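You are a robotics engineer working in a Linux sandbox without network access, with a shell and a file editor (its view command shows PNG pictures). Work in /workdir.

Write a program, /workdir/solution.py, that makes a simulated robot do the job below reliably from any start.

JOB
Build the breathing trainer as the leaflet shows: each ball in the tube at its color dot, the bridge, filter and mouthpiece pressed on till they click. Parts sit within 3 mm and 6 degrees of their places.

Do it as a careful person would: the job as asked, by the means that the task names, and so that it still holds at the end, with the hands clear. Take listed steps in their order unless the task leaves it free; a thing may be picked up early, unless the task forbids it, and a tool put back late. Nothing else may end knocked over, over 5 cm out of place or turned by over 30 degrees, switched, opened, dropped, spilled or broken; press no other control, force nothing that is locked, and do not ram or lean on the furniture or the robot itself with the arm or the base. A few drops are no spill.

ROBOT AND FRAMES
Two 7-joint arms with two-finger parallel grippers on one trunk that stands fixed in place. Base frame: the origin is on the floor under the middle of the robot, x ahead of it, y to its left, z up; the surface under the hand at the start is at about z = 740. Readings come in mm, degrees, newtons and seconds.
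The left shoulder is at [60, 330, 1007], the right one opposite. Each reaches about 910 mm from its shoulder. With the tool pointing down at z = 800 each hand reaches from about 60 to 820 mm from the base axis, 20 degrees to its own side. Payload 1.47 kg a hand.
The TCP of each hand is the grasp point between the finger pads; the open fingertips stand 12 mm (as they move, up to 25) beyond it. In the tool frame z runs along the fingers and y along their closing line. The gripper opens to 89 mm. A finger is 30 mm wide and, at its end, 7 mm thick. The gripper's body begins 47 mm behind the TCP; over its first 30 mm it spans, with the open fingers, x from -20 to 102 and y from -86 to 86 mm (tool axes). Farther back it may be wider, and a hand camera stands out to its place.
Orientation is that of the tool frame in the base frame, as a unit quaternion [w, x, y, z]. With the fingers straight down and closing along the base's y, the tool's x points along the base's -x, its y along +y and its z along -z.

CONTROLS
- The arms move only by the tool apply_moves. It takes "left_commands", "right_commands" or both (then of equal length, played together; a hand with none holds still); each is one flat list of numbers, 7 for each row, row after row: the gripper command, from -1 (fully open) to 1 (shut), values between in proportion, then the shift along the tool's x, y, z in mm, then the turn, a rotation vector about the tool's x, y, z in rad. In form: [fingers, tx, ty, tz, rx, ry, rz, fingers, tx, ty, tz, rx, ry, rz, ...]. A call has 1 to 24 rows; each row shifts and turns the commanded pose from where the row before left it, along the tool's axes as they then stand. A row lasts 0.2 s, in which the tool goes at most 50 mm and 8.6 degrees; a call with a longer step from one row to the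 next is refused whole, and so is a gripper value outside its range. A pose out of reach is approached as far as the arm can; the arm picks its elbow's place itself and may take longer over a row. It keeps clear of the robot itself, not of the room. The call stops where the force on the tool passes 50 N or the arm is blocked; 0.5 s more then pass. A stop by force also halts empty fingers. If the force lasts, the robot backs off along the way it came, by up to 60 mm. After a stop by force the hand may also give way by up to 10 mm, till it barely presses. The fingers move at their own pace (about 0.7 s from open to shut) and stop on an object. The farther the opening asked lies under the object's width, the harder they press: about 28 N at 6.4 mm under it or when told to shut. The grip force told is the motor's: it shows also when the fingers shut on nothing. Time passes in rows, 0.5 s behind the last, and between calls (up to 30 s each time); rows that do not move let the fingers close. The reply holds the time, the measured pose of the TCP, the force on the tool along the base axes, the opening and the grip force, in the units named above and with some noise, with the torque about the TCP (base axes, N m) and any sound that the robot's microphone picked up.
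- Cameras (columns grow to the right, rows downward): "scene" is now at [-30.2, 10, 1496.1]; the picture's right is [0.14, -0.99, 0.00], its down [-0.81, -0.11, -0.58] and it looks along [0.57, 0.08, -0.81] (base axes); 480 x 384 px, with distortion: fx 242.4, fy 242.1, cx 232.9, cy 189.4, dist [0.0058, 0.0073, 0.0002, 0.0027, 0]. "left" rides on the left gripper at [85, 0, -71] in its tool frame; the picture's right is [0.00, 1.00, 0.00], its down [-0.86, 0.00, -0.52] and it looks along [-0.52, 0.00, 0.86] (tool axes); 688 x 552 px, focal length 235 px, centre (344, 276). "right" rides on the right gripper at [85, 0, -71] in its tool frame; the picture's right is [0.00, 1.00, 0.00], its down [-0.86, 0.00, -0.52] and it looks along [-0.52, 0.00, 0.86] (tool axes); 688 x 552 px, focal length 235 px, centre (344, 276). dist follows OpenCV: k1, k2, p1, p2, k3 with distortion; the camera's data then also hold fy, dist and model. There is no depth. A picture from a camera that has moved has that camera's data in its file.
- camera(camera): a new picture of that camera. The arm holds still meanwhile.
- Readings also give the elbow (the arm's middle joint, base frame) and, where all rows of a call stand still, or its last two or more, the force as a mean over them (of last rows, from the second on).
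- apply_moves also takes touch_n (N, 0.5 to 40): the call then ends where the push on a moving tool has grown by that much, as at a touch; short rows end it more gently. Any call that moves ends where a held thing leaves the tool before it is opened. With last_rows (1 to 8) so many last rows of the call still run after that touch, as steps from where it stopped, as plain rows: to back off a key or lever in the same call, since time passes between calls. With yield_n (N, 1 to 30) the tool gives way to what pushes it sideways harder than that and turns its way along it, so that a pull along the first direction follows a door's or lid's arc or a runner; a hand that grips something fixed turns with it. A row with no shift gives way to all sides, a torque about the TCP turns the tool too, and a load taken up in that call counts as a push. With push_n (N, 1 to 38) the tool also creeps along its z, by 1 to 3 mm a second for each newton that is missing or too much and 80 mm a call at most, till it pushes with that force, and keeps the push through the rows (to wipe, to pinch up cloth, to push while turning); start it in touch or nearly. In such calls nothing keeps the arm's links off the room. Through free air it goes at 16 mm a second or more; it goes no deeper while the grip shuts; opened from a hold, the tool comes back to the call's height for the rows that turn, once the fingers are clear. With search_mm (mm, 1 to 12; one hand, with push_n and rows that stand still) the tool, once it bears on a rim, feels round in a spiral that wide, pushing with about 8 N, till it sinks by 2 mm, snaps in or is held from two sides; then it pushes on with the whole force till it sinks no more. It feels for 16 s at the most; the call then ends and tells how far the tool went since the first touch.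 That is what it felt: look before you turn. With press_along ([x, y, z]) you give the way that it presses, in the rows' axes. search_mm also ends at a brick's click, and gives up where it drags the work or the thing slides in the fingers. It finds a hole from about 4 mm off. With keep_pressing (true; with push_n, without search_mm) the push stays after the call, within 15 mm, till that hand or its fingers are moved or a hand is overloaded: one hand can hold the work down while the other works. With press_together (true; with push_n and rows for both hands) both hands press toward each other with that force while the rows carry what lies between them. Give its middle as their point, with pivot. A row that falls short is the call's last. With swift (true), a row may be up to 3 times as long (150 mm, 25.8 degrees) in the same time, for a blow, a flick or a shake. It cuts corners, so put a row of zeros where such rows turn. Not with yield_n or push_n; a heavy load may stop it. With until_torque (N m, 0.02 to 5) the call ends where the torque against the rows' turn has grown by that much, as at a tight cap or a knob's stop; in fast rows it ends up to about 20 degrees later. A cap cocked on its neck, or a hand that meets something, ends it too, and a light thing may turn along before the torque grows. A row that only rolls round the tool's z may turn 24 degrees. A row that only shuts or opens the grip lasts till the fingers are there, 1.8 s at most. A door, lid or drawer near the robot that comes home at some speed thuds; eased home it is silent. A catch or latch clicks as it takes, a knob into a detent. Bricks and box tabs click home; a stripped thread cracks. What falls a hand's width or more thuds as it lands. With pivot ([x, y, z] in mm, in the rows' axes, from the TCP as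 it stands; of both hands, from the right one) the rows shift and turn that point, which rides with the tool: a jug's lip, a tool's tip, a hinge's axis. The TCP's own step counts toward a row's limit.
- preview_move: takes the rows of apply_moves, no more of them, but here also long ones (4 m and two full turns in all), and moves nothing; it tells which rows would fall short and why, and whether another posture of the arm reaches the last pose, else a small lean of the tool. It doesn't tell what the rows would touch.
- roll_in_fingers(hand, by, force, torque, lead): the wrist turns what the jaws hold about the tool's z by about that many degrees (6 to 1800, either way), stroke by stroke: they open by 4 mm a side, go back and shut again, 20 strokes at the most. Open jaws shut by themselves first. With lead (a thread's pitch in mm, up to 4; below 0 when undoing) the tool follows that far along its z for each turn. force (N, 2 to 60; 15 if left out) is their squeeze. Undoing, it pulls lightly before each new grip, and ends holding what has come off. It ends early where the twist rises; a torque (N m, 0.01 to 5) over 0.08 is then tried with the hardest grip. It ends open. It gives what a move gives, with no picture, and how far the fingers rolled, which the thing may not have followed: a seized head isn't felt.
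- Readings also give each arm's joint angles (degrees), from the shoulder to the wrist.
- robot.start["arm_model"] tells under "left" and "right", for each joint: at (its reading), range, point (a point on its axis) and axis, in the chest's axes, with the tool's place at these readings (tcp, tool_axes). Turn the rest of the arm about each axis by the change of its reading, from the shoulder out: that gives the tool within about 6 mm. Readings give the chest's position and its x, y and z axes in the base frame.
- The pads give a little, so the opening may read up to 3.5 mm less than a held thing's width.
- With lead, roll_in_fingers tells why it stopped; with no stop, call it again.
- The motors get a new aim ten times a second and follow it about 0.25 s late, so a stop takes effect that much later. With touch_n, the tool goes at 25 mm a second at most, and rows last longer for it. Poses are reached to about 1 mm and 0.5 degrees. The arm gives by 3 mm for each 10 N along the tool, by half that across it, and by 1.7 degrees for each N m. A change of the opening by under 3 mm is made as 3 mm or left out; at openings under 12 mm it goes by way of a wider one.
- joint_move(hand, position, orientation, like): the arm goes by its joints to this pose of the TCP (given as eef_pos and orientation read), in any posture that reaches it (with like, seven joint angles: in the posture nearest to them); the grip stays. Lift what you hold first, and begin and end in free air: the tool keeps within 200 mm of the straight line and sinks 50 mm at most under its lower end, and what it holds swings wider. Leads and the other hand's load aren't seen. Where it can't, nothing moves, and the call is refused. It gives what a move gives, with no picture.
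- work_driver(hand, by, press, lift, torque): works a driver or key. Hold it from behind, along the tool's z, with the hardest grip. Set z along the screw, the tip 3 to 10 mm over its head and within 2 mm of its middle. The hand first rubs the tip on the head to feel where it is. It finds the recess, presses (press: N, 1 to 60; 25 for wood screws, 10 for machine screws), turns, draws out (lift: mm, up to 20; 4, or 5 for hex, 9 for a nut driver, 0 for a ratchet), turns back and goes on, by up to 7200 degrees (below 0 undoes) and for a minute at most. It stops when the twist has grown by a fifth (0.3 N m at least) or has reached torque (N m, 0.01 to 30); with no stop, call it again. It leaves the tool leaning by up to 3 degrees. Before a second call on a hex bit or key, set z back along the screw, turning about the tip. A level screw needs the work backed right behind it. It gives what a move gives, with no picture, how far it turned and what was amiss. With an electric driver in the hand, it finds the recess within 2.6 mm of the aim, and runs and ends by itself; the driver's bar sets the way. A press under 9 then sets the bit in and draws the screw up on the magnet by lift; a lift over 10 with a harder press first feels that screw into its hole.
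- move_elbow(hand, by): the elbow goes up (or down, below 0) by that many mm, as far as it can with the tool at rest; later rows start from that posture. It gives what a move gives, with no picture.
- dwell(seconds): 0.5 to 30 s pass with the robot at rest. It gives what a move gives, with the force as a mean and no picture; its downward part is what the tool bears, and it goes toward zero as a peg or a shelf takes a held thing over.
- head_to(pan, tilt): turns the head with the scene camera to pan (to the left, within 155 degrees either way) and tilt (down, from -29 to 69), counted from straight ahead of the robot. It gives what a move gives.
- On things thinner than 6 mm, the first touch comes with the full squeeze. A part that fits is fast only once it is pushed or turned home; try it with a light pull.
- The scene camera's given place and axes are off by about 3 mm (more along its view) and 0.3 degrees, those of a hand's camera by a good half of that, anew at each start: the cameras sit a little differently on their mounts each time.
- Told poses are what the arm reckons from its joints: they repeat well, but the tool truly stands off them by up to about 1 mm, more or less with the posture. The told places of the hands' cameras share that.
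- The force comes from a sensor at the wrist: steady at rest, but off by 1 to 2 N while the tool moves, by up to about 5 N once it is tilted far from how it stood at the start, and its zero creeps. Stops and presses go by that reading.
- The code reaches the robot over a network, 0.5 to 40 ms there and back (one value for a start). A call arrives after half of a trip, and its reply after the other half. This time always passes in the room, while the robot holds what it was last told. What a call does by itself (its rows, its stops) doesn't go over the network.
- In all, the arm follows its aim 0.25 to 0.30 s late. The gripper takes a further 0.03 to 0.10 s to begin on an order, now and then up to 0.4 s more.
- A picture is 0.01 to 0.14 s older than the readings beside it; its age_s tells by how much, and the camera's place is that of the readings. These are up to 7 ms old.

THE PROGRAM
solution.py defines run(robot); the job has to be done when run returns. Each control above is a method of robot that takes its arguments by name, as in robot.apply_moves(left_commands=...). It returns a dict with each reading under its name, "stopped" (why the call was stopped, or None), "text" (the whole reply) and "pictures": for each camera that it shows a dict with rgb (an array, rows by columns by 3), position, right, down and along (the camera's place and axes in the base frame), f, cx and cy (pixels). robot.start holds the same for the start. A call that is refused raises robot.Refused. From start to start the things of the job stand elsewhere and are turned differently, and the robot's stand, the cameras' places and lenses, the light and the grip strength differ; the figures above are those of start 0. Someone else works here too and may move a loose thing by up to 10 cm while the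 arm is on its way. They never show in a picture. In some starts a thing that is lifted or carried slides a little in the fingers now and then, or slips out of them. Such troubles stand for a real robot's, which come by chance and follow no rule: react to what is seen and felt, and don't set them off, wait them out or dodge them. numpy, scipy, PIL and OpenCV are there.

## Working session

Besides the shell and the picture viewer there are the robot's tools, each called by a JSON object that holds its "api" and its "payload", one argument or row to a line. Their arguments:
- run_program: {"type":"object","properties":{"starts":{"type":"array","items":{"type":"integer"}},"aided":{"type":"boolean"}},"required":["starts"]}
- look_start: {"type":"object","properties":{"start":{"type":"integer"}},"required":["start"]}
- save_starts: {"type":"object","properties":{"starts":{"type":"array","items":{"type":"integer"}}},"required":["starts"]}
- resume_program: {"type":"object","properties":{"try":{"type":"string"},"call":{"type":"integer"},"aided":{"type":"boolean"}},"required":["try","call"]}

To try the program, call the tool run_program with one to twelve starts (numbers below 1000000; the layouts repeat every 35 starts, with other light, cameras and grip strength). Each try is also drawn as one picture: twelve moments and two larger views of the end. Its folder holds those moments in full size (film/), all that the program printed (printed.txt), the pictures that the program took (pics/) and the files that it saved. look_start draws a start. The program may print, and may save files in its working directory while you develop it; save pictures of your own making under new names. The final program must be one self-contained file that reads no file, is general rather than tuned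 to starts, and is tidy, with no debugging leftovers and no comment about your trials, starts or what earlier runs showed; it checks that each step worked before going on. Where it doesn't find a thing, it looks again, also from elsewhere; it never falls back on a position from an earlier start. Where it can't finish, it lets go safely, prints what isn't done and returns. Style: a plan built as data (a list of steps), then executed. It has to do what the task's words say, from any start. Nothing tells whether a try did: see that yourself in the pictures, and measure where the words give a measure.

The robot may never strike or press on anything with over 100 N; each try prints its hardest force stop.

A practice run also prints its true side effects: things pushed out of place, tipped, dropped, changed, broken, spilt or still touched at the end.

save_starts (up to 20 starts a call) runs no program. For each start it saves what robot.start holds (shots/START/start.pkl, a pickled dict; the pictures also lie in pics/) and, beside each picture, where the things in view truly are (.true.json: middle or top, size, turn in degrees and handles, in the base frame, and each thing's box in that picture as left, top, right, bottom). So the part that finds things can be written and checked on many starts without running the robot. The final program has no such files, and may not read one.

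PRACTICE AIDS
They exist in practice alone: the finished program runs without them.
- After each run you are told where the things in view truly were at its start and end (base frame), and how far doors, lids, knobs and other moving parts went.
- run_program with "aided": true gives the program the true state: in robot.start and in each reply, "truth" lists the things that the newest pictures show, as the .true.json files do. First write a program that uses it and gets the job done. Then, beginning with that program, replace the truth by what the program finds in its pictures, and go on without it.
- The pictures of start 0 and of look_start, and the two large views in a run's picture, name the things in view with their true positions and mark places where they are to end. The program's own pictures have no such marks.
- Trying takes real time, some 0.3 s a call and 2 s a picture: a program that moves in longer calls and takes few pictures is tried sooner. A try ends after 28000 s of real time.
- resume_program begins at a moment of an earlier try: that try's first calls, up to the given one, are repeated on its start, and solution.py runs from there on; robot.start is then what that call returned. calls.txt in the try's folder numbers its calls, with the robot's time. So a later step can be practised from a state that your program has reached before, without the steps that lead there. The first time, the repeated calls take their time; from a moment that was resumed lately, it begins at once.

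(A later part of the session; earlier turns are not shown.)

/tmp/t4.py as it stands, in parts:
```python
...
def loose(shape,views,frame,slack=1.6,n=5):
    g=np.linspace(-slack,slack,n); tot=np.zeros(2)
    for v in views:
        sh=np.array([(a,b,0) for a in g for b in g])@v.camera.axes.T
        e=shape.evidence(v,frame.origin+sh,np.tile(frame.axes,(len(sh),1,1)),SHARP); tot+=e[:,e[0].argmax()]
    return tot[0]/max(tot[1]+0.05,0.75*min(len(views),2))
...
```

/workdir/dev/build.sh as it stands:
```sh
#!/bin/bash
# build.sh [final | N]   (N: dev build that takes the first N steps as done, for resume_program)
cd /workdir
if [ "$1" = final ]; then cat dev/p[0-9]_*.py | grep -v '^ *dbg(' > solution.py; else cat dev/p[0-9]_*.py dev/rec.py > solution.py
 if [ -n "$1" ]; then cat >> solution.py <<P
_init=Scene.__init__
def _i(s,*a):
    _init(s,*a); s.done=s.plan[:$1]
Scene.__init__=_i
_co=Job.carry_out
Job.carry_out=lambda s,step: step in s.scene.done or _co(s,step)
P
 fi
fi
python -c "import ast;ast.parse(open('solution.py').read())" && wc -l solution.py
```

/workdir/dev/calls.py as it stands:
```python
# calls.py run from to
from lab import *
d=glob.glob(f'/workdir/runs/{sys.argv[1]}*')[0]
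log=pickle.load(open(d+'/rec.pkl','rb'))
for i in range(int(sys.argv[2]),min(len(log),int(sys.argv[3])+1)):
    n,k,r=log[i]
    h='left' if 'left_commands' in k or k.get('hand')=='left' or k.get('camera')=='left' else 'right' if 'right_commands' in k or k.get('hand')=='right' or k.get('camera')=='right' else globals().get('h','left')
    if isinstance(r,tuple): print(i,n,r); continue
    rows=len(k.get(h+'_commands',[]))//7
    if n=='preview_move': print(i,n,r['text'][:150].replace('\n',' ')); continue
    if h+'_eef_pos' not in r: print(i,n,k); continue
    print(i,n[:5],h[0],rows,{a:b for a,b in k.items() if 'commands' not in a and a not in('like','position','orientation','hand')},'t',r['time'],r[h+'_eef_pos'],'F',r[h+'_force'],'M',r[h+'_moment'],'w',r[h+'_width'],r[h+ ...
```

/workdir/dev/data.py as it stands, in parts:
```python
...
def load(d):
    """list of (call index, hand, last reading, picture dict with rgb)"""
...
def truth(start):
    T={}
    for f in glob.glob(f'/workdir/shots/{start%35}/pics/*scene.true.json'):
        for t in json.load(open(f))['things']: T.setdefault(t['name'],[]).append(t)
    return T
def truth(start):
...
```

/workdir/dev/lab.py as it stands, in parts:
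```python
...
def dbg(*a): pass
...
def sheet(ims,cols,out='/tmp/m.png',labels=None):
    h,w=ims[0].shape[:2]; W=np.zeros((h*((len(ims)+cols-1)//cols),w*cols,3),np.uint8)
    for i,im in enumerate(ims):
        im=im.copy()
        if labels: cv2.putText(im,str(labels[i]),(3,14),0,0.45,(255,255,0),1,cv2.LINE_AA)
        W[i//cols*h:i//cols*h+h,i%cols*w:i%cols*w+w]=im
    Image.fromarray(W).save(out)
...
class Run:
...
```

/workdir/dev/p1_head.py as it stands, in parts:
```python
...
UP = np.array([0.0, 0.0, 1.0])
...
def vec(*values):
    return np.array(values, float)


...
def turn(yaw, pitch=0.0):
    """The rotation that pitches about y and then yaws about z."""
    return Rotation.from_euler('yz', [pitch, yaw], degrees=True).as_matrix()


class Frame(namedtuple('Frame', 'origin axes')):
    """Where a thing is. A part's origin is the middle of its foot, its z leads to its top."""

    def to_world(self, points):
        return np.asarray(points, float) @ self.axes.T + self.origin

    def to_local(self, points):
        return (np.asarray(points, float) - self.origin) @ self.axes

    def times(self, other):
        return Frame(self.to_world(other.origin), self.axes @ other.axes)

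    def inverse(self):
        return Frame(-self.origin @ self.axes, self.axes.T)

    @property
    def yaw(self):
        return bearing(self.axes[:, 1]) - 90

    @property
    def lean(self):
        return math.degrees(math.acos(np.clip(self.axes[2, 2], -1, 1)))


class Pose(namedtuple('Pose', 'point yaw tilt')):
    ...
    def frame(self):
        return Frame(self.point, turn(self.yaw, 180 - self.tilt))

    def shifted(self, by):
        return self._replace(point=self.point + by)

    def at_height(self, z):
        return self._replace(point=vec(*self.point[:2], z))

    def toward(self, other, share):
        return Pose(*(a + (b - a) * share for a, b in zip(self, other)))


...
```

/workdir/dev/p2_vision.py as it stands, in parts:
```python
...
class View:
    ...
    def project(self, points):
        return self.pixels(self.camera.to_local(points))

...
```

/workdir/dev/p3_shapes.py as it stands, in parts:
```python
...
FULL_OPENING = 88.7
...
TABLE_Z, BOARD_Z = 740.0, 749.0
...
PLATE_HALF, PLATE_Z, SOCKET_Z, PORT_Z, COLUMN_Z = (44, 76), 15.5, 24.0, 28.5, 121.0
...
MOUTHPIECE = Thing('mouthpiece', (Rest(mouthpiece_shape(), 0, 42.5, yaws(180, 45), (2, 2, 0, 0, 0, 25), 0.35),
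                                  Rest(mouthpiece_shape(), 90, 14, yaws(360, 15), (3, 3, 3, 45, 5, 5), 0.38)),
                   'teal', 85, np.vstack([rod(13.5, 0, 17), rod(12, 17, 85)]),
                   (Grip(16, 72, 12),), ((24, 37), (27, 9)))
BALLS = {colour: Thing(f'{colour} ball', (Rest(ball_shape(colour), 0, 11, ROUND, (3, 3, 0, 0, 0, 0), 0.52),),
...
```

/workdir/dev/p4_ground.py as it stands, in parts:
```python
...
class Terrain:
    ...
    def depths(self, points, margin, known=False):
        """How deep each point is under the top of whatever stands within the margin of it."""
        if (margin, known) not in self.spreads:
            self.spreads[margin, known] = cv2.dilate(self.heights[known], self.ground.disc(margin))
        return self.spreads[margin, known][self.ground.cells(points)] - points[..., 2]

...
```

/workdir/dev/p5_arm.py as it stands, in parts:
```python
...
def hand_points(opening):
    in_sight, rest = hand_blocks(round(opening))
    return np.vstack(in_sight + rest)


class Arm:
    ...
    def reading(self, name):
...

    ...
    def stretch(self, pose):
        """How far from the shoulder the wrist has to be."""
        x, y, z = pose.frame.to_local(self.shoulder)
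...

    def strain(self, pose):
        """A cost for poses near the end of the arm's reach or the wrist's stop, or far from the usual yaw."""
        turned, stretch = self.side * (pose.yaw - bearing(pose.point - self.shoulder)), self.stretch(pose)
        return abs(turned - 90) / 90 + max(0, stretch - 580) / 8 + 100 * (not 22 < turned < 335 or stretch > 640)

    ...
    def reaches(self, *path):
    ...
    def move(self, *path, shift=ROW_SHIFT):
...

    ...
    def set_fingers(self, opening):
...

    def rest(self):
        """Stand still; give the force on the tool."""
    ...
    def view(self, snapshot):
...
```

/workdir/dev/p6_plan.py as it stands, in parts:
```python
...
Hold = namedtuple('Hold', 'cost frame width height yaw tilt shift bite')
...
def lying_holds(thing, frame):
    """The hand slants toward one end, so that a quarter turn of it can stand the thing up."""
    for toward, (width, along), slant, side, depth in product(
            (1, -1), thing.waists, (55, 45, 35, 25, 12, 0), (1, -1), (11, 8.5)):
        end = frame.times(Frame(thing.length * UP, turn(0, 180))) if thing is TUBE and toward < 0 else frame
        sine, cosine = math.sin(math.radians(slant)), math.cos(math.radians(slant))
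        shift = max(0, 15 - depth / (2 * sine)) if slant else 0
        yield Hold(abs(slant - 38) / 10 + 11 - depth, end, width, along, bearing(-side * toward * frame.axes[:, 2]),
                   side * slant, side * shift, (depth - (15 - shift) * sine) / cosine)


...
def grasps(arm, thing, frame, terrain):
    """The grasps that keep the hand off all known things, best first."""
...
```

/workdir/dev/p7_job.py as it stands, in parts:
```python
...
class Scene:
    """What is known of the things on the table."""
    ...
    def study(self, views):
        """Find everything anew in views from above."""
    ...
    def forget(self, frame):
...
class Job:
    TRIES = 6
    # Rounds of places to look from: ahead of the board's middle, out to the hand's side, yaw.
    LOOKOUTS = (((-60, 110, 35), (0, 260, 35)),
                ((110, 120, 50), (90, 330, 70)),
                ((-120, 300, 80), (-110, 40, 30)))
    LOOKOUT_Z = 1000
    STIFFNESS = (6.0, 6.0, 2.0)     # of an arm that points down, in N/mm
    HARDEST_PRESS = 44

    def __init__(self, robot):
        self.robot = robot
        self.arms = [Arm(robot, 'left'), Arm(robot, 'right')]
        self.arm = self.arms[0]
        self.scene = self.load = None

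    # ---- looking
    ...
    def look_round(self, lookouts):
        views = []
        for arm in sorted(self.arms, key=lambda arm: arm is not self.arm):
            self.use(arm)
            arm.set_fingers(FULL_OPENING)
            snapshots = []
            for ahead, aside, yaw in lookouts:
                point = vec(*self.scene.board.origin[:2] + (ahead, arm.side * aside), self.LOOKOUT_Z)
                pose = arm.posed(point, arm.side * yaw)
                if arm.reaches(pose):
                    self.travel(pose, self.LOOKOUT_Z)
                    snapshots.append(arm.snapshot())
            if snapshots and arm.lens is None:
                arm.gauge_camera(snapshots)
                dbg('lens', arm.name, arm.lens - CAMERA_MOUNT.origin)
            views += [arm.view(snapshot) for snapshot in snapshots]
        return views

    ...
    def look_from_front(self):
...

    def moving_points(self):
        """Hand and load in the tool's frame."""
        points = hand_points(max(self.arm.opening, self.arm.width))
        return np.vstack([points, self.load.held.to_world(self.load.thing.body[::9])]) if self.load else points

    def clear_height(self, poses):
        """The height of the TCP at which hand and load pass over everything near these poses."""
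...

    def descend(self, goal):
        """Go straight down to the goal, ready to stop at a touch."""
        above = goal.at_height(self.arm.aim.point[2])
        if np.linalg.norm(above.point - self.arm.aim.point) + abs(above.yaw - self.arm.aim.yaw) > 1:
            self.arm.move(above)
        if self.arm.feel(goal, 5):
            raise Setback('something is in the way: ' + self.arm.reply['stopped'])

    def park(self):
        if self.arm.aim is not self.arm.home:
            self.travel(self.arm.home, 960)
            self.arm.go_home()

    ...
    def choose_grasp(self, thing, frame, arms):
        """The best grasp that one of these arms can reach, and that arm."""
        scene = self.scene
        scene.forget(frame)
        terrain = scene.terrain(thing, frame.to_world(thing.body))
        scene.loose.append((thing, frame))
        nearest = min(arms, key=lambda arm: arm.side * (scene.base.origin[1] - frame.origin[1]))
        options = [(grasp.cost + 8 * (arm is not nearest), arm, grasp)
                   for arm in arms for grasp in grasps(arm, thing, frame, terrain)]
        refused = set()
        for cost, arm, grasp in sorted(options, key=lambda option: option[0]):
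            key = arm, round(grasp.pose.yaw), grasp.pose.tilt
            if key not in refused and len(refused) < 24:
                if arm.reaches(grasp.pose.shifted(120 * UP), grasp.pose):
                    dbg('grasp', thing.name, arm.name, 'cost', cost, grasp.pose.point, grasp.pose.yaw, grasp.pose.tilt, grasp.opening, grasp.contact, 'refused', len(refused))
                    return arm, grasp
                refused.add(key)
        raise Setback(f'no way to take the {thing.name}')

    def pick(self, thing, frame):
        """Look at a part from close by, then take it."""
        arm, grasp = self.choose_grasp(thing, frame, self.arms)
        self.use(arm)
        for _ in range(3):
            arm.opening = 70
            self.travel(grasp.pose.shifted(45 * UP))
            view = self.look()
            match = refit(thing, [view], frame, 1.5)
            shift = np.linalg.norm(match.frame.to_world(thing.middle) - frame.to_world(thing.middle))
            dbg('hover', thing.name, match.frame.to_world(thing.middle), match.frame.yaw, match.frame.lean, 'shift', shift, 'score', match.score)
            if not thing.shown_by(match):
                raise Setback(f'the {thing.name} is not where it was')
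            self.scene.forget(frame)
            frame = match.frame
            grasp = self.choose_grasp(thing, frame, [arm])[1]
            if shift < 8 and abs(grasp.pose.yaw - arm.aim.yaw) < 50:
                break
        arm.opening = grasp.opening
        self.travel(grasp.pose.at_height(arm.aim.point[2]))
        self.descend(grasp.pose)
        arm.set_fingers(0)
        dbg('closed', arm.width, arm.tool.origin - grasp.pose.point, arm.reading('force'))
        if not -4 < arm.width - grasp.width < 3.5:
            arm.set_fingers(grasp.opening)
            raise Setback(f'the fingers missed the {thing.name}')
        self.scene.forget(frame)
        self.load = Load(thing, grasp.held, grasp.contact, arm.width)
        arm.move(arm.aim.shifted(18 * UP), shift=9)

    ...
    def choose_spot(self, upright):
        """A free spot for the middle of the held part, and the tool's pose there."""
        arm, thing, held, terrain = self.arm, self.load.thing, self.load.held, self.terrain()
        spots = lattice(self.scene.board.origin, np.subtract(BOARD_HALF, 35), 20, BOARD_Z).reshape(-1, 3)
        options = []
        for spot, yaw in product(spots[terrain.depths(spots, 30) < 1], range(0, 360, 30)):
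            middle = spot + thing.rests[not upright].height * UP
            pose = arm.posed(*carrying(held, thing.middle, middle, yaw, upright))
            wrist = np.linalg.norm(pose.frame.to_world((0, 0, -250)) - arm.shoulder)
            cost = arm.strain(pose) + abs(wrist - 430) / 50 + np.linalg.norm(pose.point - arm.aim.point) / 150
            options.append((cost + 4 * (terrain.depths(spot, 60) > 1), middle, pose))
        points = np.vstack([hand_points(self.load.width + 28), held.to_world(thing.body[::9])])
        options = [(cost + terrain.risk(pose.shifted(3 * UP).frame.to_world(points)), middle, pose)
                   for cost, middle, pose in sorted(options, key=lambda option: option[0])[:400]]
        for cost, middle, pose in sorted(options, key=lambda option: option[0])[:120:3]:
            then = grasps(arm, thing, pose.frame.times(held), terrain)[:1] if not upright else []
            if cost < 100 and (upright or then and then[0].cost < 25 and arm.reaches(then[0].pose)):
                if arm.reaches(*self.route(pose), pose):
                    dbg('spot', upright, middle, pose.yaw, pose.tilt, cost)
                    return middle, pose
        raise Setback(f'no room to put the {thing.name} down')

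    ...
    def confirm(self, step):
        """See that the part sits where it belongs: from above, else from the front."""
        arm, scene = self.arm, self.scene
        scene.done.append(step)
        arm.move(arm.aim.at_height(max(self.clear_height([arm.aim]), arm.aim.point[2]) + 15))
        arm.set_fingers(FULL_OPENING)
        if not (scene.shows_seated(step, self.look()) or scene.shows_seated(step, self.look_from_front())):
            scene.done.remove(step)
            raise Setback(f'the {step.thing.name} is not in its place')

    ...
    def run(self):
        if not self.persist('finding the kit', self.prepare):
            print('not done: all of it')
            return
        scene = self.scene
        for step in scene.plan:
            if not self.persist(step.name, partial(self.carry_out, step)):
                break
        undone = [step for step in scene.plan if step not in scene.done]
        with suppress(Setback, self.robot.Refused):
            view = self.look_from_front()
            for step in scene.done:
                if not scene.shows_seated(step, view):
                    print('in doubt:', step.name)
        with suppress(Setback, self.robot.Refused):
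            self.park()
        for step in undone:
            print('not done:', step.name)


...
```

View /tmp/m.png

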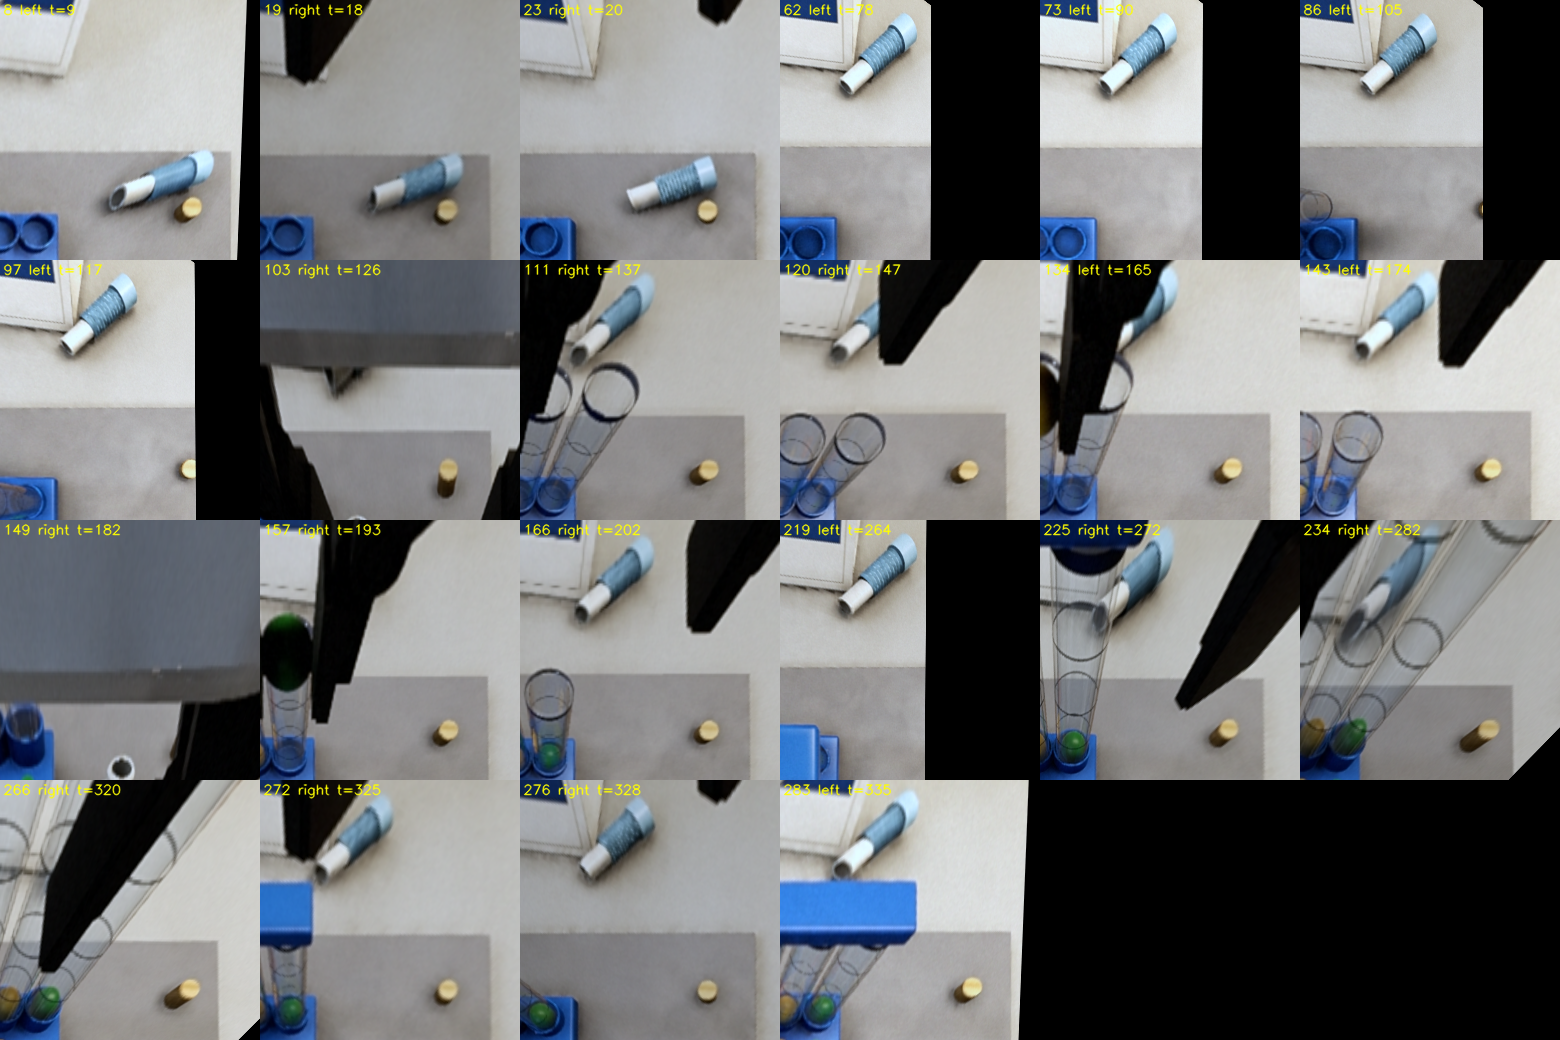

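```bash
cd /workdir && python - <<'E'
import re
p='dev/p7_job.py'; s=open(p).read()
a=s.index("    def moving_points(self):"); b=s.index("    def descend(self, goal):")
s=s[:a]+'''    def moving_points(self, opening):
        """Hand and load in the tool's frame."""
        points = hand_points(opening)
        return np.vstack([points, self.load.held.to_world(self.load.thing.body[::9])]) if self.load else points

    def route(self, arm, goal, opening):
        """A way to the goal, or to as near above it as is clear all round. It arches over the
        known things and, as far as the arm reaches, over any part that may have been moved."""
        start, points, terrain = arm.aim, self.moving_points(opening), self.terrain()
        length = np.linalg.norm((goal.point - start.point)[:2])
        shares = np.linspace(0, 1, 3 + int(length / 14 + math.hypot(goal.yaw - start.yaw, goal.tilt - start.tilt) / 7))
        poses, heights = [start.toward(goal, share) for share in shares], []
        for share, pose in zip(shares, poses):
            placed = pose.at_height(0).frame.to_world(points)
            cruise = min(BOARD_Z + COLUMN_Z + 18 - placed[:, 2].min(), pose.point[2] + 3 * length * min(share, 1 - share))
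            heights.append(max(terrain.depths(placed, 14).max() + 18, pose.point[2], arm.ceiling(pose, cruise)))
        heights[0] = max(heights[0], min(heights[1], start.point[2] + 40))
        corners = [poses[i].at_height(heights[i]) for i in upper_hull(shares, heights)]
        return corners[bool(heights[0] < start.point[2] + 1):]

    def travel(self, goal):
        self.arm.move(*self.route(self.arm, goal, self.arm.width))
        dbg('travel', self.arm.name, self.arm.aim.point, goal.yaw, goal.tilt, self.arm.reading('joint angles'))

'''+s[b:]
s=s.replace("self.travel(pose, self.LOOKOUT_Z)","self.travel(pose)").replace("self.travel(self.arm.home, 960)","self.travel(self.arm.home)")
s=s.replace("if arm.reaches(grasp.pose.shifted(120 * UP), grasp.pose):","if arm.reaches(*self.route(arm, grasp.pose.shifted(self.HOVER * UP), grasp.opening), grasp.pose):")
s=s.replace("""            arm.opening = 70
            self.travel(grasp.pose.shifted(45 * UP))
""","""            arm.set_fingers(grasp.opening)
            self.travel(grasp.pose.shifted(self.HOVER * UP))
""")
s=s.replace("""        arm.opening = grasp.opening
        self.travel(grasp.pose.at_height(arm.aim.point[2]))""","""        arm.set_fingers(grasp.opening)
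        self.travel(grasp.pose.at_height(arm.aim.point[2]))""")
s=s.replace("    LOOKOUT_Z = 1000\n","    LOOKOUT_Z = 1000\n    HOVER = 45\n")
s=s.replace("if arm.reaches(*self.route(pose), pose):","if arm.reaches(*self.route(arm, pose, arm.width), pose):")
s=s.replace("""        arm.move(arm.aim.at_height(max(self.clear_height([arm.aim]), arm.aim.point[2]) + 15))
        arm.set_fingers(FULL_OPENING)""","""        arm.move(self.route(arm, arm.aim, FULL_OPENING)[-1].shifted(15 * UP))
        arm.set_fingers(FULL_OPENING)""")
s=s.replace("""        heights[0] = max(heights[0], min(heights[1], start.point[2] + 40))
        corners = [poses[i].at_height(heights[i]) for i in upper_hull(shares, heights)]
        return corners[bool(heights[0] < start.point[2] + 1):]
""","""        return [poses[i].at_height(heights[i]) for i in upper_hull(shares, heights)]
""")
open(p,'w').write(s)
p='dev/p1_head.py'; s=open(p).read()
s=s.replace('''class Frame(namedtuple''','''def upper_hull(xs, ys):
    """The indices of the points on which a string drawn over them all would rest."""
    kept = []
    for i, (x, y) in enumerate(zip(xs, ys)):
        while len(kept) > 1 and ys[kept[-1]] < np.interp(xs[kept[-1]], (xs[kept[-2]], x), (ys[kept[-2]], y)) + 0.1:
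            kept.pop()
        kept.append(i)
    return kept


class Frame(namedtuple''')
open(p,'w').write(s)
p='dev/p5_arm.py'; s=open(p).read()
s=s.replace('''    def strain(self''','''    def ceiling(self, pose, wish):
        """The wished height, or the nearest one below it at which this pose is in easy reach."""
        heights = np.arange(wish, pose.point[2], -10)
        return next((z for z in heights if self.stretch(pose.at_height(z)) < 615), pose.point[2])

    def strain(self''')
open(p,'w').write(s)
E
grep -n "clear_height\|least" dev/p*.py; cat > /tmp/a.py <<'E'
from lab import *
R=Run('013'); V=[R.view(c) for c in (8,12,19,23)]
L=Frame(vec(681.5,87.3,740),turn(-8.07))
ims=[]
R=Run('011_start72')
for c in (276,62):
    v=R.view(c); im=v.rgb.clip(0,255).astype(np.uint8).copy(); sc=4
    uv0=v.project(vec(690,-120,800)); o=uv0-75
    big=cv2.warpAffine(im,np.array([[sc,0,-o[0]*sc],[0,sc,-o[1]*sc]],float),(600,600),flags=cv2.INTER_CUBIC)
    pts=[L.to_world(turn(0,30)@(0,y,r)) for y,r in [(-210,r) for r in range(0,306,10)]+[(y,0) for y in range(-210,0,10)]]
    for p in pts: cv2.circle(big,tuple(np.round((v.project(p)-o)*sc).astype(int).tolist()),2,(255,0,0),-1)
    ims.append(np.ascontiguousarray(big[::-1,::-1]))
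sheet(ims,2)
print(truth(2).keys(), [t for k,v in truth(2).items() if 'leaf' in k for t in v])
E
dev/py /tmp/a.py
```

```text
dev/p3_shapes.py:159:# look different, the leeway of a fit (along, across, up; roll, pitch, yaw), the least true score.
dict_keys(['air tube', 'float ball', 'top bridge', 'air filter', 'hose mouthpiece', 'trainer base', 'trainer kit board', 'breathing trainer leaflet']) [{'name': 'breathing trainer leaflet', 'centre': [778.0, 75.0, 873.0], 'size': [420.0, 193.0, 265.0], 'yaw': -97.0, 'tilt': 0, 'foot_top_z': [740.0, 1005.0], 'box': [161, 310, 399, 463]}]
```

View /tmp/m.png

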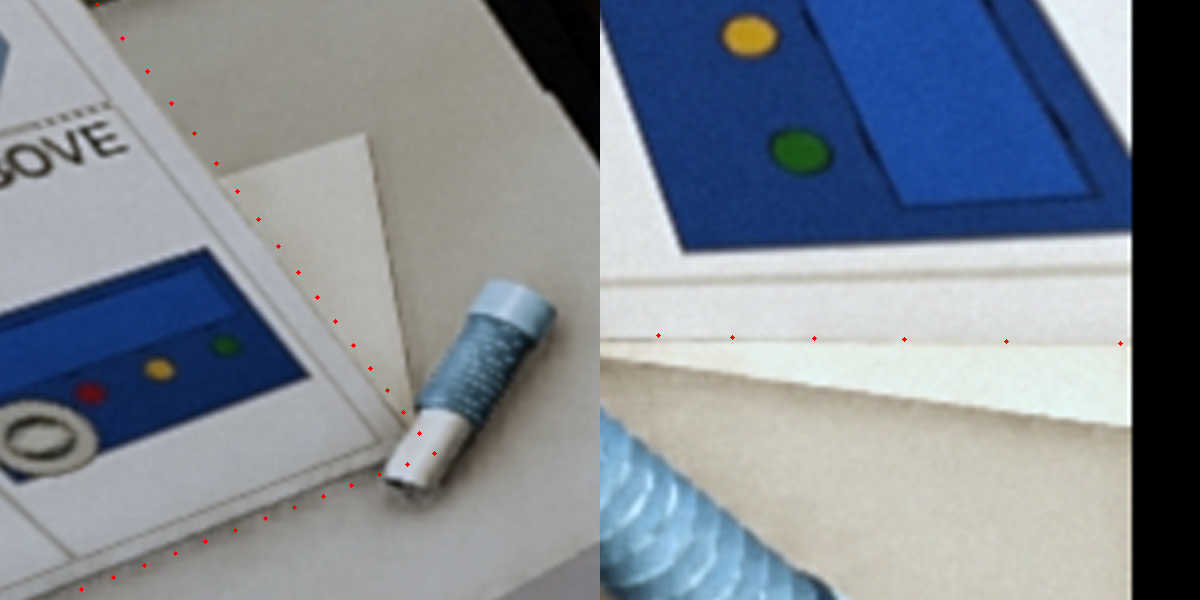

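```bash
cd /workdir && python - <<'E'
p='dev/p6_plan.py'; s=open(p).read()
s=s.replace("(55, 45, 35, 25, 12, 0), (1, -1), (11, 8.5)):","(55, 45, 35, 25, 17, 9, 0), (1, -1), (11, 8.5, 4)):")
s=s.replace("yield Hold(abs(slant - 38) / 10 + 11 - depth,","yield Hold(abs(slant - 38) / 10 + (11 - depth) ** 1.5,")
open(p,'w').write(s)
p='dev/p3_shapes.py'; s=open(p).read()
s=s.replace("((24, 37), (27, 9)))","((24, 37), (24, 47), (27, 9)))")
open(p,'w').write(s)
p='dev/p7_job.py'; s=open(p).read()
s=s.replace('''            view = self.look_from_front()
            for step in scene.done:
''','''            view = self.look_from_front()
            for step in scene.done:
''')
open(p,'w').write(s)
E
cat > /tmp/t10.py <<'E'
from lab import *
import time
R=Run('013'); V=[R.view(c) for c in (8,12,19,23)]
S=Scene(Frame(vec(460,-31,749),np.eye(3)),Frame(vec(437,-30,749),np.eye(3)),Frame(vec(681.5,87.3,740),turn(-8.07)))
S.done=S.plan[:8]; S.study(V); f=S.loose[0][1]; print(f); S.forget(f); T=S.terrain(MOUTHPIECE,f.to_world(MOUTHPIECE.body))
class Rb: start={}
J=Job(Rb); J.scene=S; arm=J.arms[1]
t=time.time(); G=grasps(arm,MOUTHPIECE,f,T); print(time.time()-t,len(G))
S.loose.append((MOUTHPIECE,f))
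for g in G[:10]:
    pts=g.pose.frame.to_world(hand_points(g.opening))
    print(round(g.cost),g.pose.point,round(g.pose.yaw),g.pose.tilt,g.opening,round(arm.stretch(g.pose)),[round(T.depths(pts,m,True).max()) for m in (0,2,4,8,14)],[(T.depths(pts,m)>-1).sum() for m in (0,4)])
t=time.time(); r=J.route(arm,G[0].pose.shifted(45*UP),G[0].opening); print(time.time()-t)
for p in r: print(p,round(arm.stretch(p)))
E
dev/py /tmp/t10.py; dev/build.sh
```

```text
Frame(origin=array([ 695.31, -175.95,  751.12]), axes=array([[-0.51, -0.5 , -0.7 ],
       [-0.46, -0.53,  0.71],
       [-0.73,  0.69,  0.04]]))
0.5683293342590332 1
78 [ 691.83 -172.39  771.78] -46 -25 35 636 [-3, -3, 72, 88, 109] [np.int64(43), np.int64(137)]
0.021033525466918945
Pose(point=array([ 350., -360., 1050.]), yaw=np.float64(-60.0), tilt=np.float64(0.0)) 361
Pose(point=array([ 691.83, -172.39,  898.59]), yaw=np.float64(-45.669814686485836), tilt=np.float64(-25.0)) 650
1558 solution.py
```

{"api": "run_program", "payload": {
  "starts": [108,105]
}}

```text
start 108: the program ran to its end; ended at 1033 s after 837 calls; force stops 0; side effects: none; picture: runs/014_start108/film.png
truly, at the start (base frame, mm): air tube middle [529.0, 156.0, 801.0], turned -138.0 degrees; float ball middle [336.0, -169.0, 760.0], turned -144.0 degrees; air tube middle [470.0, 240.0, 801.0], turned -90.0 degrees; float ball middle [365.0, 255.0, 760.0], turned -81.0 degrees; air tube middle [425.0, 170.0, 801.0], turned -90.0 degrees; float ball middle [310.0, -16.0, 760.0], turned -87.0 degrees; top bridge middle [355.0, 40.0, 759.0], turned -90.0 degrees; air filter middle [455.0, -120.0, 768.0], turned -90.0 degrees; hose mouthpiece middle [510.0, -190.0, 791.0], turned -90.0 degrees; trainer base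 middle [458.0, 20.0, 809.0], turned -90.0 degrees; trainer kit board middle [440.0, 20.0, 750.0], turned -90.0 degrees; breathing trainer leaflet middle [806.0, -2.0, 873.0], turned -75.0 degrees; day cup middle [510.0, -374.0, 755.0], turned -90.0 degrees; day cup middle [580.0, -353.0, 755.0], turned -90.0 degrees; timer battery middle [660.0, -367.0, 769.0], turned -90.0 degrees
truly, at the end (base frame, mm): air tube middle [471.0, 35.0, 817.0], turned -119.0 degrees; float ball middle [472.0, 34.0, 776.0], turned -105.0 degrees; air tube middle [475.0, -33.0, 817.0], turned -71.0 degrees; float ball middle [474.0, 0.0, 776.0], turned -168.0 degrees; air tube middle [473.0, 0.0, 817.0], turned -57.0 degrees; float ball middle [476.0, -33.0, 776.0], turned -84.0 degrees; top bridge middle [472.0, 18.0, 873.0], turned -86.0 degrees; air filter middle [425.0, 66.0, 785.0], turned -86.0 degrees; hose mouthpiece middle [340.0, 13.0, 791.0], turned -158.0 degrees; day cup middle [510.0, -374.0, 755.0], turned -90.0 degrees; day cup middle [510.0, -447.0, 755.0], turned -90.0 degrees; day cup middle [510.0, -520.0, 755.0], turned -90.0 degrees; day cup middle [580.0, -353.0, 755.0], turned -90.0 degrees; day cup middle [580.0, -425.0, 755.0], turned -90.0 degrees; day cup middle [580.0, -497.0, 755.0], turned -90.0 degrees; timer battery middle [660.0, -367.0, 769.0], turned -90.0 degrees
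mouthpiece on the filter: the mouthpiece does not go in
mouthpiece on the filter: the mouthpiece does not go in
mouthpiece on the filter: the mouthpiece does not go in
mouthpiece on the filter: the mouthpiece does not go in
mouthpiece on the filter: the mouthpiece does not go in
mouthpiece on the filter: the mouthpiece does not go in
in doubt: tube at the red dot
in doubt: tube at the yellow dot
not done: mouthpiece on the filter

start 105: the program ran to its end; ended at 1079 s after 863 calls; force stops 0; side effects: none; picture: runs/014_start105/film.png
truly, at the start (base frame, mm): air tube middle [621.0, 177.0, 801.0], turned 4.0 degrees; float ball middle [449.0, -146.0, 760.0], turned -169.0 degrees; air tube middle [520.0, 240.0, 801.0], turned -90.0 degrees; float ball middle [441.0, 233.0, 760.0], turned 74.0 degrees; air tube middle [504.0, 161.0, 801.0], turned 31.0 degrees; float ball middle [356.0, -40.0, 760.0], turned -176.0 degrees; top bridge middle [414.0, 82.0, 759.0], turned 82.0 degrees; air filter middle [519.0, -105.0, 768.0], turned 35.0 degrees; hose mouthpiece middle [590.0, -151.0, 762.0], turned -86.0 degrees; trainer base middle [508.0, 20.0, 809.0], turned -90.0 degrees; trainer kit board middle [490.0, 20.0, 750.0], turned -90.0 degrees; day cup middle [560.0, -374.0, 755.0], turned -90.0 degrees; day cup middle [630.0, -353.0, 755.0], turned -90.0 degrees; breathing trainer leaflet middle [801.0, 51.0, 873.0], turned -83.0 degrees; timer battery middle [710.0, -367.0, 769.0], turned -90.0 degrees; day cup middle [560.0, -447.0, 755.0], turned -90.0 degrees
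truly, at the end (base frame, mm): air tube middle [523.0, 3.0, 817.0], turned 25.0 degrees; float ball middle [520.0, 37.0, 776.0], turned -106.0 degrees; air tube middle [526.0, -31.0, 817.0], turned -70.0 degrees; float ball middle [524.0, 2.0, 776.0], turned 49.0 degrees; air tube middle [520.0, 37.0, 817.0], turned 49.0 degrees; float ball middle [526.0, -32.0, 776.0], turned -126.0 degrees; top bridge middle [522.0, 20.0, 873.0], turned 95.0 degrees; air filter middle [473.0, 67.0, 785.0], turned -78.0 degrees; hose mouthpiece middle [389.0, -44.0, 791.0], turned -69.0 degrees; day cup middle [560.0, -374.0, 755.0], turned -90.0 degrees; day cup middle [560.0, -447.0, 755.0], turned -90.0 degrees; day cup middle [560.0, -520.0, 755.0], turned -90.0 degrees; day cup middle [630.0, -353.0, 755.0], turned -90.0 degrees; day cup middle [630.0, -425.0, 755.0], turned -90.0 degrees; day cup middle [630.0, -497.0, 755.0], turned -90.0 degrees
bridge on the tubes: the bridge is not where it was
mouthpiece on the filter: the mouthpiece does not go in
mouthpiece on the filter: the mouthpiece does not go in
mouthpiece on the filter: the mouthpiece does not go in
mouthpiece on the filter: the mouthpiece does not go in
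mouthpiece on the filter: the mouthpiece does not go in
mouthpiece on the filter: the mouthpiece does not go in
in doubt: tube at the yellow dot
in doubt: tube at the green dot
not done: mouthpiece on the filter
```

```bash
cd /workdir && awk '/grasp filter/{f=1} f' runs/014_start108/dbg.txt | grep -v travel | head -60 | cut -c1-210
```

```text
[241] grasp filter right cost 0.68 [ 449.   -119.96  779.81] 0.0 22 62 [ 0.    0.   11.66] refused 0
[247] hover filter [ 453.69 -120.28  768.5 ] 0.0 0.0 shift 0.45 score 0.64
[248] grasp filter right cost 0.69 [ 449.32 -120.28  779.81] 0.0 22 62 [ 0.    0.   11.66] refused 0
[252] closed 45.6 [ 0.08  0.18 -0.51] [0.6 0.6 0.3]
[257] in hand filter foot off [1.17 0.13 0.23] turn [ 0.09 -0.03  0.  ] score 0.41 0.44 w 45.6
[257] base [457.2  18.6 749. ] -0.26 0.69
[261] in hand filter foot off [-0.13 -0.02  0.03] turn [0.02 0.25 0.  ] score 0.37 0.39 w 45.6
[261] base [457.92  18.06 749.  ] -0.16 0.65
[265] thread [0. 0. 0.] True short 1.26 off [-0.13  1.06] F [ 0.  -0.3  0.6] 
[266] press 6.06 [-0.6  0.2  3.4] 
[267] press 5.96 [-2.5 -1.6  8.9] 
[268] press 5.86 [-2.  -2.6 12.4] 
[269] press 5.76 [-3.2 -3.3 17.1] 
[270] press 5.76 [-2.9 -4.1 20.5] 
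[271] press 5.56 [-3.4 -4.3 23.2] 
[272] press 4.56 [-3.5 -4.7 26.9] heard: snap
[280] seated filter on the port [-2.33 -0.42  0.  ] 0.0 0.58
[281] grasp mouthpiece right cost 0.13 [ 507.66 -188.32  833.99] -83.74 0 32 [ 0.    0.   12.99] refused 0
[285] hover mouthpiece [ 509.23 -187.21  791.5 ] -3.39 0.0 shift 1.93 score 0.45
[286] grasp mouthpiece right cost 0.23 [ 509.23 -187.21  833.99] -93.39 0 32 [ 0.    0.   12.99] refused 0
[290] closed 16.8 [ 0.47  0.11 -0.49] [0.1 0.3 0. ]
[295] in hand mouthpiece foot off [ 1.96 -0.28 -0.03] turn [-0.26 -0.5  -1.33] score 0.58 0.57 w 16.8
[295] host [-2.54  0.65  0.  ] 0.73
[299] in hand mouthpiece foot off [ 0.09 -0.12 -0.04] turn [-0.12 -0.13 -0.3 ] score 0.58 0.58 w 16.8
[299] host [ 0.4  -0.36  0.  ] 0.74
[303] thread [0. 0. 0.] True short 8.82 off [0.21 0.44] F [ 0.3  0.2 -0.4] 
[305] thread [ 0.  -1.3  0. ] True short 9.22 off [-0.19 -0.76] F [0.3 0.9 0.2] 
[307] thread [ 1.13 -0.65  0.  ] True short 11.52 off [ 0.61 -0.96] F [-0.1 -0.2  0.3] 
[309] thread [1.13 0.65 0.  ] True short 12.52 off [2.01 0.24] F [ 0.2 -0.4  0.3] 
[311] thread [0.  1.3 0. ] True short 11.72 off [-0.49  0.94] F [0.3 0.1 0.2] 
[313] thread [-1.13  0.65  0.  ] True short 11.02 off [-0.69  1.14] F [0.3 0.  0.4] 
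[315] thread [-1.13 -0.65  0.  ] True short 11.12 off [-1.19 -0.36] F [0.1 0.7 0.1] 
[317] thread [ 0.  -2.6  0. ] True short 11.42 off [-0.39 -1.96] F [0.4 2.  0.4] 
[319] thread [ 1.53 -2.1   0.  ] True short 13.02 off [ 2.11 -2.76] F [0.3 0.1 0.7] 
[321] thread [ 2.47 -0.8   0.  ] True short 12.92 off [ 2.21 -1.16] F [0.5 0.1 0. ] 
[323] thread [2.47 0.8  0.  ] True short 13.02 off [2.61 1.04] F [0.4 0.3 0.5] 
[325] thread [1.53 2.1  0.  ] True short 12.92 off [1.41 2.04] F [-0.1  0.4  0.3] 
[327] thread [0.  2.6 0. ] True short 13.12 off [-0.39  2.64] F [ 0.4  0.3 -0.1] 
[329] thread [-1.53  2.1   0.  ] True short 11.92 off [-0.99  1.44] F [ 0.4 -0.2  0.1] 
[331] thread [-2.47  0.8   0.  ] True short 11.22 off [-1.59  1.44] F [0.9 0.5 0.1] 
[333] thread [-2.47 -0.8   0.  ] True short 11.52 off [-2.69 -0.36] F [1.3 0.3 0.1] 
[335] thread [-1.53 -2.1   0.  ] True short 11.72 off [-2.29 -1.76] F [1.2 0.6 0.3] 
[335] SETBACK the mouthpiece does not go in
[337] spot True [339.98  -5.9  791.5 ] -30.0 -0.62 1.17
[340] in hand mouthpiece foot off [ 0.01  0.62 -0.  ] turn [ 0.36 -0.06  1.91] score 0.57 0.57 w 16.8
[344] down True [ 0.32  0.79 -0.47] [ 0.2  0.1 -0.1]
[367] base [455.35  17.99 749.  ] 0.56 0.53
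[367]   found mouthpiece [339.56  -5.21 791.5 ] 0.0 0.38
[367] survey [('mouthpiece', [340.0, -5.0, 792.0], 0)]
[368] grasp mouthpiece right cost 0.03 [339.56  -5.21 833.99] -37.72 0 32 [ 0.    0.   12.99] refused 0
[374] hover mouthpiece [338.77  -3.83 791.5 ] 66.4 0.0 shift 1.59 score 0.51
[375] grasp mouthpiece right cost 0.19 [338.77  -3.83 833.99] -23.6 0 32 [ 0.    0.   12.99] refused 0
[379] closed 17.1 [-0.97  0.83  0.71] [0.4 0.2 0.2]
[384] in hand mouthpiece foot off [ 2.03 -0.34  0.07] turn [-0.3   0.63 -1.02] score 0.57 0.57 w 16.8
[384] host [0.09 0.37 0.  ] 0.72
[388] in hand mouthpiece foot off [-0.15 -0.04  0.02] turn [-0.14  0.11 -0.11] score 0.59 0.59 w 16.8
[388] host [ 0.29 -0.16  0.  ] 0.73
[392] thread [0. 0. 0.] True short 11.23 off [0.07 0.93] F [ 0.2  0.3 -0.5] 
[394] thread [ 0.  -1.3  0. ] True short 15.53 off [ 0.07 -1.67] F [-0.3 -0.2  0.1] 
[396] thread [ 1.13 -0.65  0.  ] True short 15.23 off [ 1.17 -0.57] F [ 0.1 -0.3 -0.3] 
```

```bash
cd /workdir && awk '/grasp filter/{f=1} f' runs/014_start105/dbg.txt | grep -v -E "travel|thread" | head -48 | cut -c1-210; cat dev/show.py
```

```text
[259] grasp filter right cost 4.18 [ 521.85 -107.68  779.81] -240.0 22 62 [ 0.    0.   11.66] refused 0
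[266] hover filter [ 519.08 -105.61  768.5 ] 0.0 0.0 shift 1.81 score 0.57
[267] grasp filter right cost 3.45 [ 521.27 -109.39  779.81] -240.0 22 62 [ 0.    0.   11.66] refused 0
[271] closed 45.5 [0.13 0.09 0.29] [-0.4  0.6 -0.6]
[277] in hand filter foot off [-1.04 -0.39  0.02] turn [-0.1  -0.09 -0.  ] score 0.48 0.49 w 45.2
[277] base [508.74  19.83 749.  ] -0.43 0.72
[281] in hand filter foot off [ 2.49 -0.25  0.01] turn [ 0.06 -1.44 -0.  ] score 0.43 0.44 w 45.2
[281] base [509.03  19.13 749.  ] -0.54 0.68
[298] press 6.98 [-0.7  0.1  3.3] 
[299] press 6.58 [-1.3 -2.   8.3] 
[300] press 6.48 [-1.9 -2.6 12. ] 
[301] press 6.28 [-2.3 -2.6 15. ] 
[302] press 5.28 [-3.2 -3.8 18.9] heard: snap
[310] seated filter on the port [-1.99 -0.46  0.  ] 0.0 0.55
[311] grasp mouthpiece right cost 0.84 [ 579.49 -164.    778.39] -84.55 -45 40 [-7.22  0.   17.13] refused 0
[315] hover mouthpiece [ 576.58 -152.74  762.48] -82.72 88.84 shift 2.34 score 0.66
[316] grasp mouthpiece right cost 0.82 [ 576.79 -154.23  779.59] -82.01 -45 40 [-7.22  0.   17.13] refused 0
[320] closed 24.1 [ 0.31 -0.77  0.61] [ 0.2  0.2 -0.4]
[322] spot True [390.38 -23.25 791.5 ] -30.0 43.84 1.92
[325] in hand mouthpiece foot off [-1.62  0.23  0.09] turn [-0.05  0.11  0.88] score 0.42 0.44 w 24.1
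[329] down True [0.52 0.01 1.46] [-0.1 -0.2  0.6]
[333] grasp mouthpiece right cost 1.15 [390.38 -23.25 833.99] -150.59 0 32 [ 0.    0.   12.99] refused 0
[337] hover mouthpiece [391.85 -23.22 791.5 ] -77.25 0.0 shift 1.47 score 0.49
[338] grasp mouthpiece right cost 0.67 [391.85 -23.22 833.99] 12.75 0 32 [ 0.    0.   12.99] refused 0
[342] hover mouthpiece [390.78 -23.69 791.5 ] -50.96 0.0 shift 1.17 score 0.43
[343] grasp mouthpiece right cost 1.04 [390.78 -23.69 833.99] -140.96 0 32 [ 0.    0.   12.99] refused 0
[347] hover mouthpiece [392.43 -22.84 791.5 ] -61.19 0.0 shift 1.86 score 0.48
[348] grasp mouthpiece right cost 1.15 [392.43 -22.84 833.99] -151.19 0 32 [ 0.    0.   12.99] refused 0
[352] closed 16.8 [ 0.47 -0.36 -0.49] [-0.2  0.  -0.2]
[357] in hand mouthpiece foot off [ 1.11 -0.07 -0.01] turn [-0.03 -0.56  2.25] score 0.56 0.56 w 16.8
[357] host [-1.25 -0.25  0.  ] 0.69
[361] in hand mouthpiece foot off [ 0.09 -0.11 -0.  ] turn [-0.1  -0.12  5.17] score 0.56 0.55 w 16.8
[361] host [-0.21 -0.31  0.  ] 0.7
[397] SETBACK the mouthpiece does not go in
[399] spot True [390.38 -43.25 791.5 ] -60.0 -0.66 1.51
[402] in hand mouthpiece foot off [-0.63  0.43  0.06] turn [0.23 0.65 0.12] score 0.55 0.59 w 16.8
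[406] down True [-0.36  0.55  2.25] [-0.1  0.   0. ]
[429] base [508.79  19.28 749.  ] 0.12 0.58
[429]   found mouthpiece [389.94 -41.42 791.5 ] 0.0 0.36
[429] survey [('mouthpiece', [390.0, -41.0, 792.0], 0)]
[430] grasp mouthpiece right cost 0.01 [389.94 -41.42 833.99] -50.06 0 32 [ 0.    0.   12.99] refused 0
[436] hover mouthpiece [388.41 -39.23 791.5 ] 46.17 0.0 shift 2.67 score 0.46
[437] grasp mouthpiece right cost 0.05 [388.41 -39.23 833.99] -43.83 0 32 [ 0.    0.   12.99] refused 0
[441] closed 16.8 [-0.71  0.83  0.91] [-0.3 -0.2  0.2]
[446] in hand mouthpiece foot off [ 5.36 -0.61  0.06] turn [-0.3  -2.18 -0.57] score 0.58 0.57 w 16.8
[446] host [-0.57 -0.4   0.  ] 0.69
[450] in hand mouthpiece foot off [-0.05  0.18 -0.01] turn [0.16 0.04 0.25] score 0.59 0.59 w 16.8
[450] host [-0.09  0.05  0.  ] 0.68
# show.py cols size scale run:call[:name] ...   overlays the last single-view fits made at that call
from lab import *
cols=int(sys.argv[1]); size=int(sys.argv[2]); sc=float(sys.argv[3]); RR={}; ims=[]
for a in sys.argv[4:]:
    w=a.split(':'); R=RR.setdefault(w[0],None) or Run(w[0]); RR[w[0]]=R; c=int(w[1]); v=R.view(c)
    F={}
    for call,name,n,cam,g,f,s in R.fits:
        if call==c and n==1 and name and (len(w)<3 or any(x in name for x in w[2].split(','))):
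            if name not in F or (name!='base' and s>F[name][1]+0.07): F[name]=(Frame(*f),s)
    items=[(THINGS[n].rest_at(f).shape,f) for n,(f,s) in F.items()]
    uv=np.vstack([sh.placed(v,f.origin[None],f.axes[None])[0][0] for sh,f in items]) if items else np.array([[344,276.]])
    ims.append(overlay(v,items,centre=((uv.min(0)+uv.max(0))/2).clip(size/2,np.array([688,552])-size/2),size=size,sc=sc))
sheet(ims,cols,labels=sys.argv[4:])
```

```bash
cd /workdir && dev/py dev/calls.py 014_start108 299 306 | cut -c1-260; grep thread runs/014_start105/dbg.txt | sed -n '5,30p' | cut -c1-130; dev/py dev/show.py 3 130 4 014_start108:299 014_start108:261 014_start105:281
```

```text
299 camera {'camera': 'right'}
300 apply r 3 {} t 377.4 [432.9, 70.3, 903.9] F [0.3, 0.5, -0.3] M [-0.08, 0.05, 0.01] w 16.8 28.0  
301 apply r 3 {'touch_n': 5} t 378.6 [431.8, 70.7, 892.0] F [-0.1, 0.3, 0.0] M [-0.05, -0.01, 0.0] w 16.8 27.9  
302 dwell r 0 {'seconds': 0.5} t 379.6 [432.1, 70.8, 892.5] F [-0.1, 0.3, -0.1] M [-0.05, -0.01, 0.0] w 16.8 27.8  
303 apply r 10 {'touch_n': 3.5} t 381.4 [432.5, 71.0, 884.4] F [0.2, 0.5, -0.5] M [-0.09, 0.0, 0.0] w 16.8 27.2 stopped in row 7 (right hand): the force on the tool changed by as much as was asked; the commanded pose now lies on the row's line, as far along as
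304 apply r 3 {} t 382.6 [432.6, 69.0, 892.4] F [0.2, 0.9, 0.1] M [-0.13, 0.03, 0.0] w 16.8 28.0  
305 apply r 10 {'touch_n': 3.5} t 384.5 [432.1, 69.8, 884.8] F [0.2, 1.2, 0.1] M [-0.08, 0.0, 0.01] w 16.8 27.5 stopped in row 7 (right hand): the force on the tool changed by as much as was asked; the commanded pose now lies on the row's line, as far along as
306 apply r 3 {} t 385.6 [433.1, 68.9, 892.1] F [0.2, 0.5, -0.5] M [-0.08, 0.03, 0.0] w 16.8 28.3  
[244] thread [0.  1.3 0. ] True short 2.0 off [-0.02  1.17] F [1.1 1.2 0.5] 
[285] thread [0. 0. 0.] True short 11.78 off [0.78 0.45] F [ 0.2 -0.5  0.1] 
[287] thread [1.3 0.  0. ] True short 11.58 off [0.98 0.05] F [0.2 0.  0.2] 
[289] thread [0.65 1.13 0.  ] True short 12.88 off [0.68 1.35] F [ 0.1  0.  -0.1] 
[291] thread [-0.65  1.13  0.  ] True short 11.98 off [0.18 0.05] F [ 0.5 -0.5  0.3] 
[293] thread [-1.3  0.   0. ] True short 13.88 off [-1.82  1.35] F [-0.2  0.7  0.2] 
[295] thread [-0.65 -1.13  0.  ] True short 11.68 off [ 0.08 -1.25] F [0.6 0.9 0.4] 
[297] thread [ 0.65 -1.13  0.  ] True short 2.18 off [ 0.38 -0.85] F [-0.5 -0.1  0.9] 
[365] thread [0. 0. 0.] True short 9.39 off [-0.16  0.32] F [-0.1  0.3  0.2] 
[367] thread [ 0.  -1.3  0. ] True short 10.99 off [ 0.14 -0.48] F [-0.1  0.5  0.8] 
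[369] thread [ 1.13 -0.65  0.  ] True short 12.99 off [ 1.14 -1.98] F [0.2 0.  0.5] 
[371] thread [1.13 0.65 0.  ] True short 11.49 off [0.64 1.22] F [-0.1 -0.1  0.4] 
[373] thread [0.  1.3 0. ] True short 11.79 off [0.54 1.02] F [-0.4  0.1  0.5] 
[375] thread [-1.13  0.65  0.  ] True short 10.79 off [-0.96  0.62] F [ 0.1 -0.8  0.2] 
[377] thread [-1.13 -0.65  0.  ] True short 10.99 off [-0.66  0.22] F [0.9 0.7 0.4] 
[379] thread [ 0.  -2.6  0. ] True short 13.49 off [-0.06 -2.88] F [-0.2  0.5  0.7] 
[381] thread [ 1.53 -2.1   0.  ] True short 13.19 off [ 0.94 -2.18] F [-0.1  0.2  0.5] 
[383] thread [ 2.47 -0.8   0.  ] True short 13.09 off [ 2.54 -0.38] F [0.2 0.3 0.7] 
[385] thread [2.47 0.8  0.  ] True short 13.19 off [2.04 0.42] F [-0.1  0.2  0.7] 
[387] thread [1.53 2.1  0.  ] True short 13.39 off [2.04 2.42] F [-0.1  0.2  0.8] 
[389] thread [0.  2.6 0. ] True short 11.19 off [0.34 2.32] F [-0.3 -0.3  0.3] 
[391] thread [-1.53  2.1   0.  ] True short 11.29 off [-0.96  1.42] F [-0.2 -0.3  0.1] 
[393] thread [-2.47  0.8   0.  ] True short 12.29 off [-2.76  1.52] F [ 0.4 -0.4  0.5] 
[395] thread [-2.47 -0.8   0.  ] True short 13.39 off [-3.26 -0.28] F [-0.2  0.5  0.6] 
[397] thread [-1.53 -2.1   0.  ] True short 15.79 off [-1.06 -2.58] F [0.2 0.2 0.6] 
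[454] thread [0. 0. 0.] True short 10.93 off [-0.43  0.57] F [-0.6  0.4 -0.1] 
```

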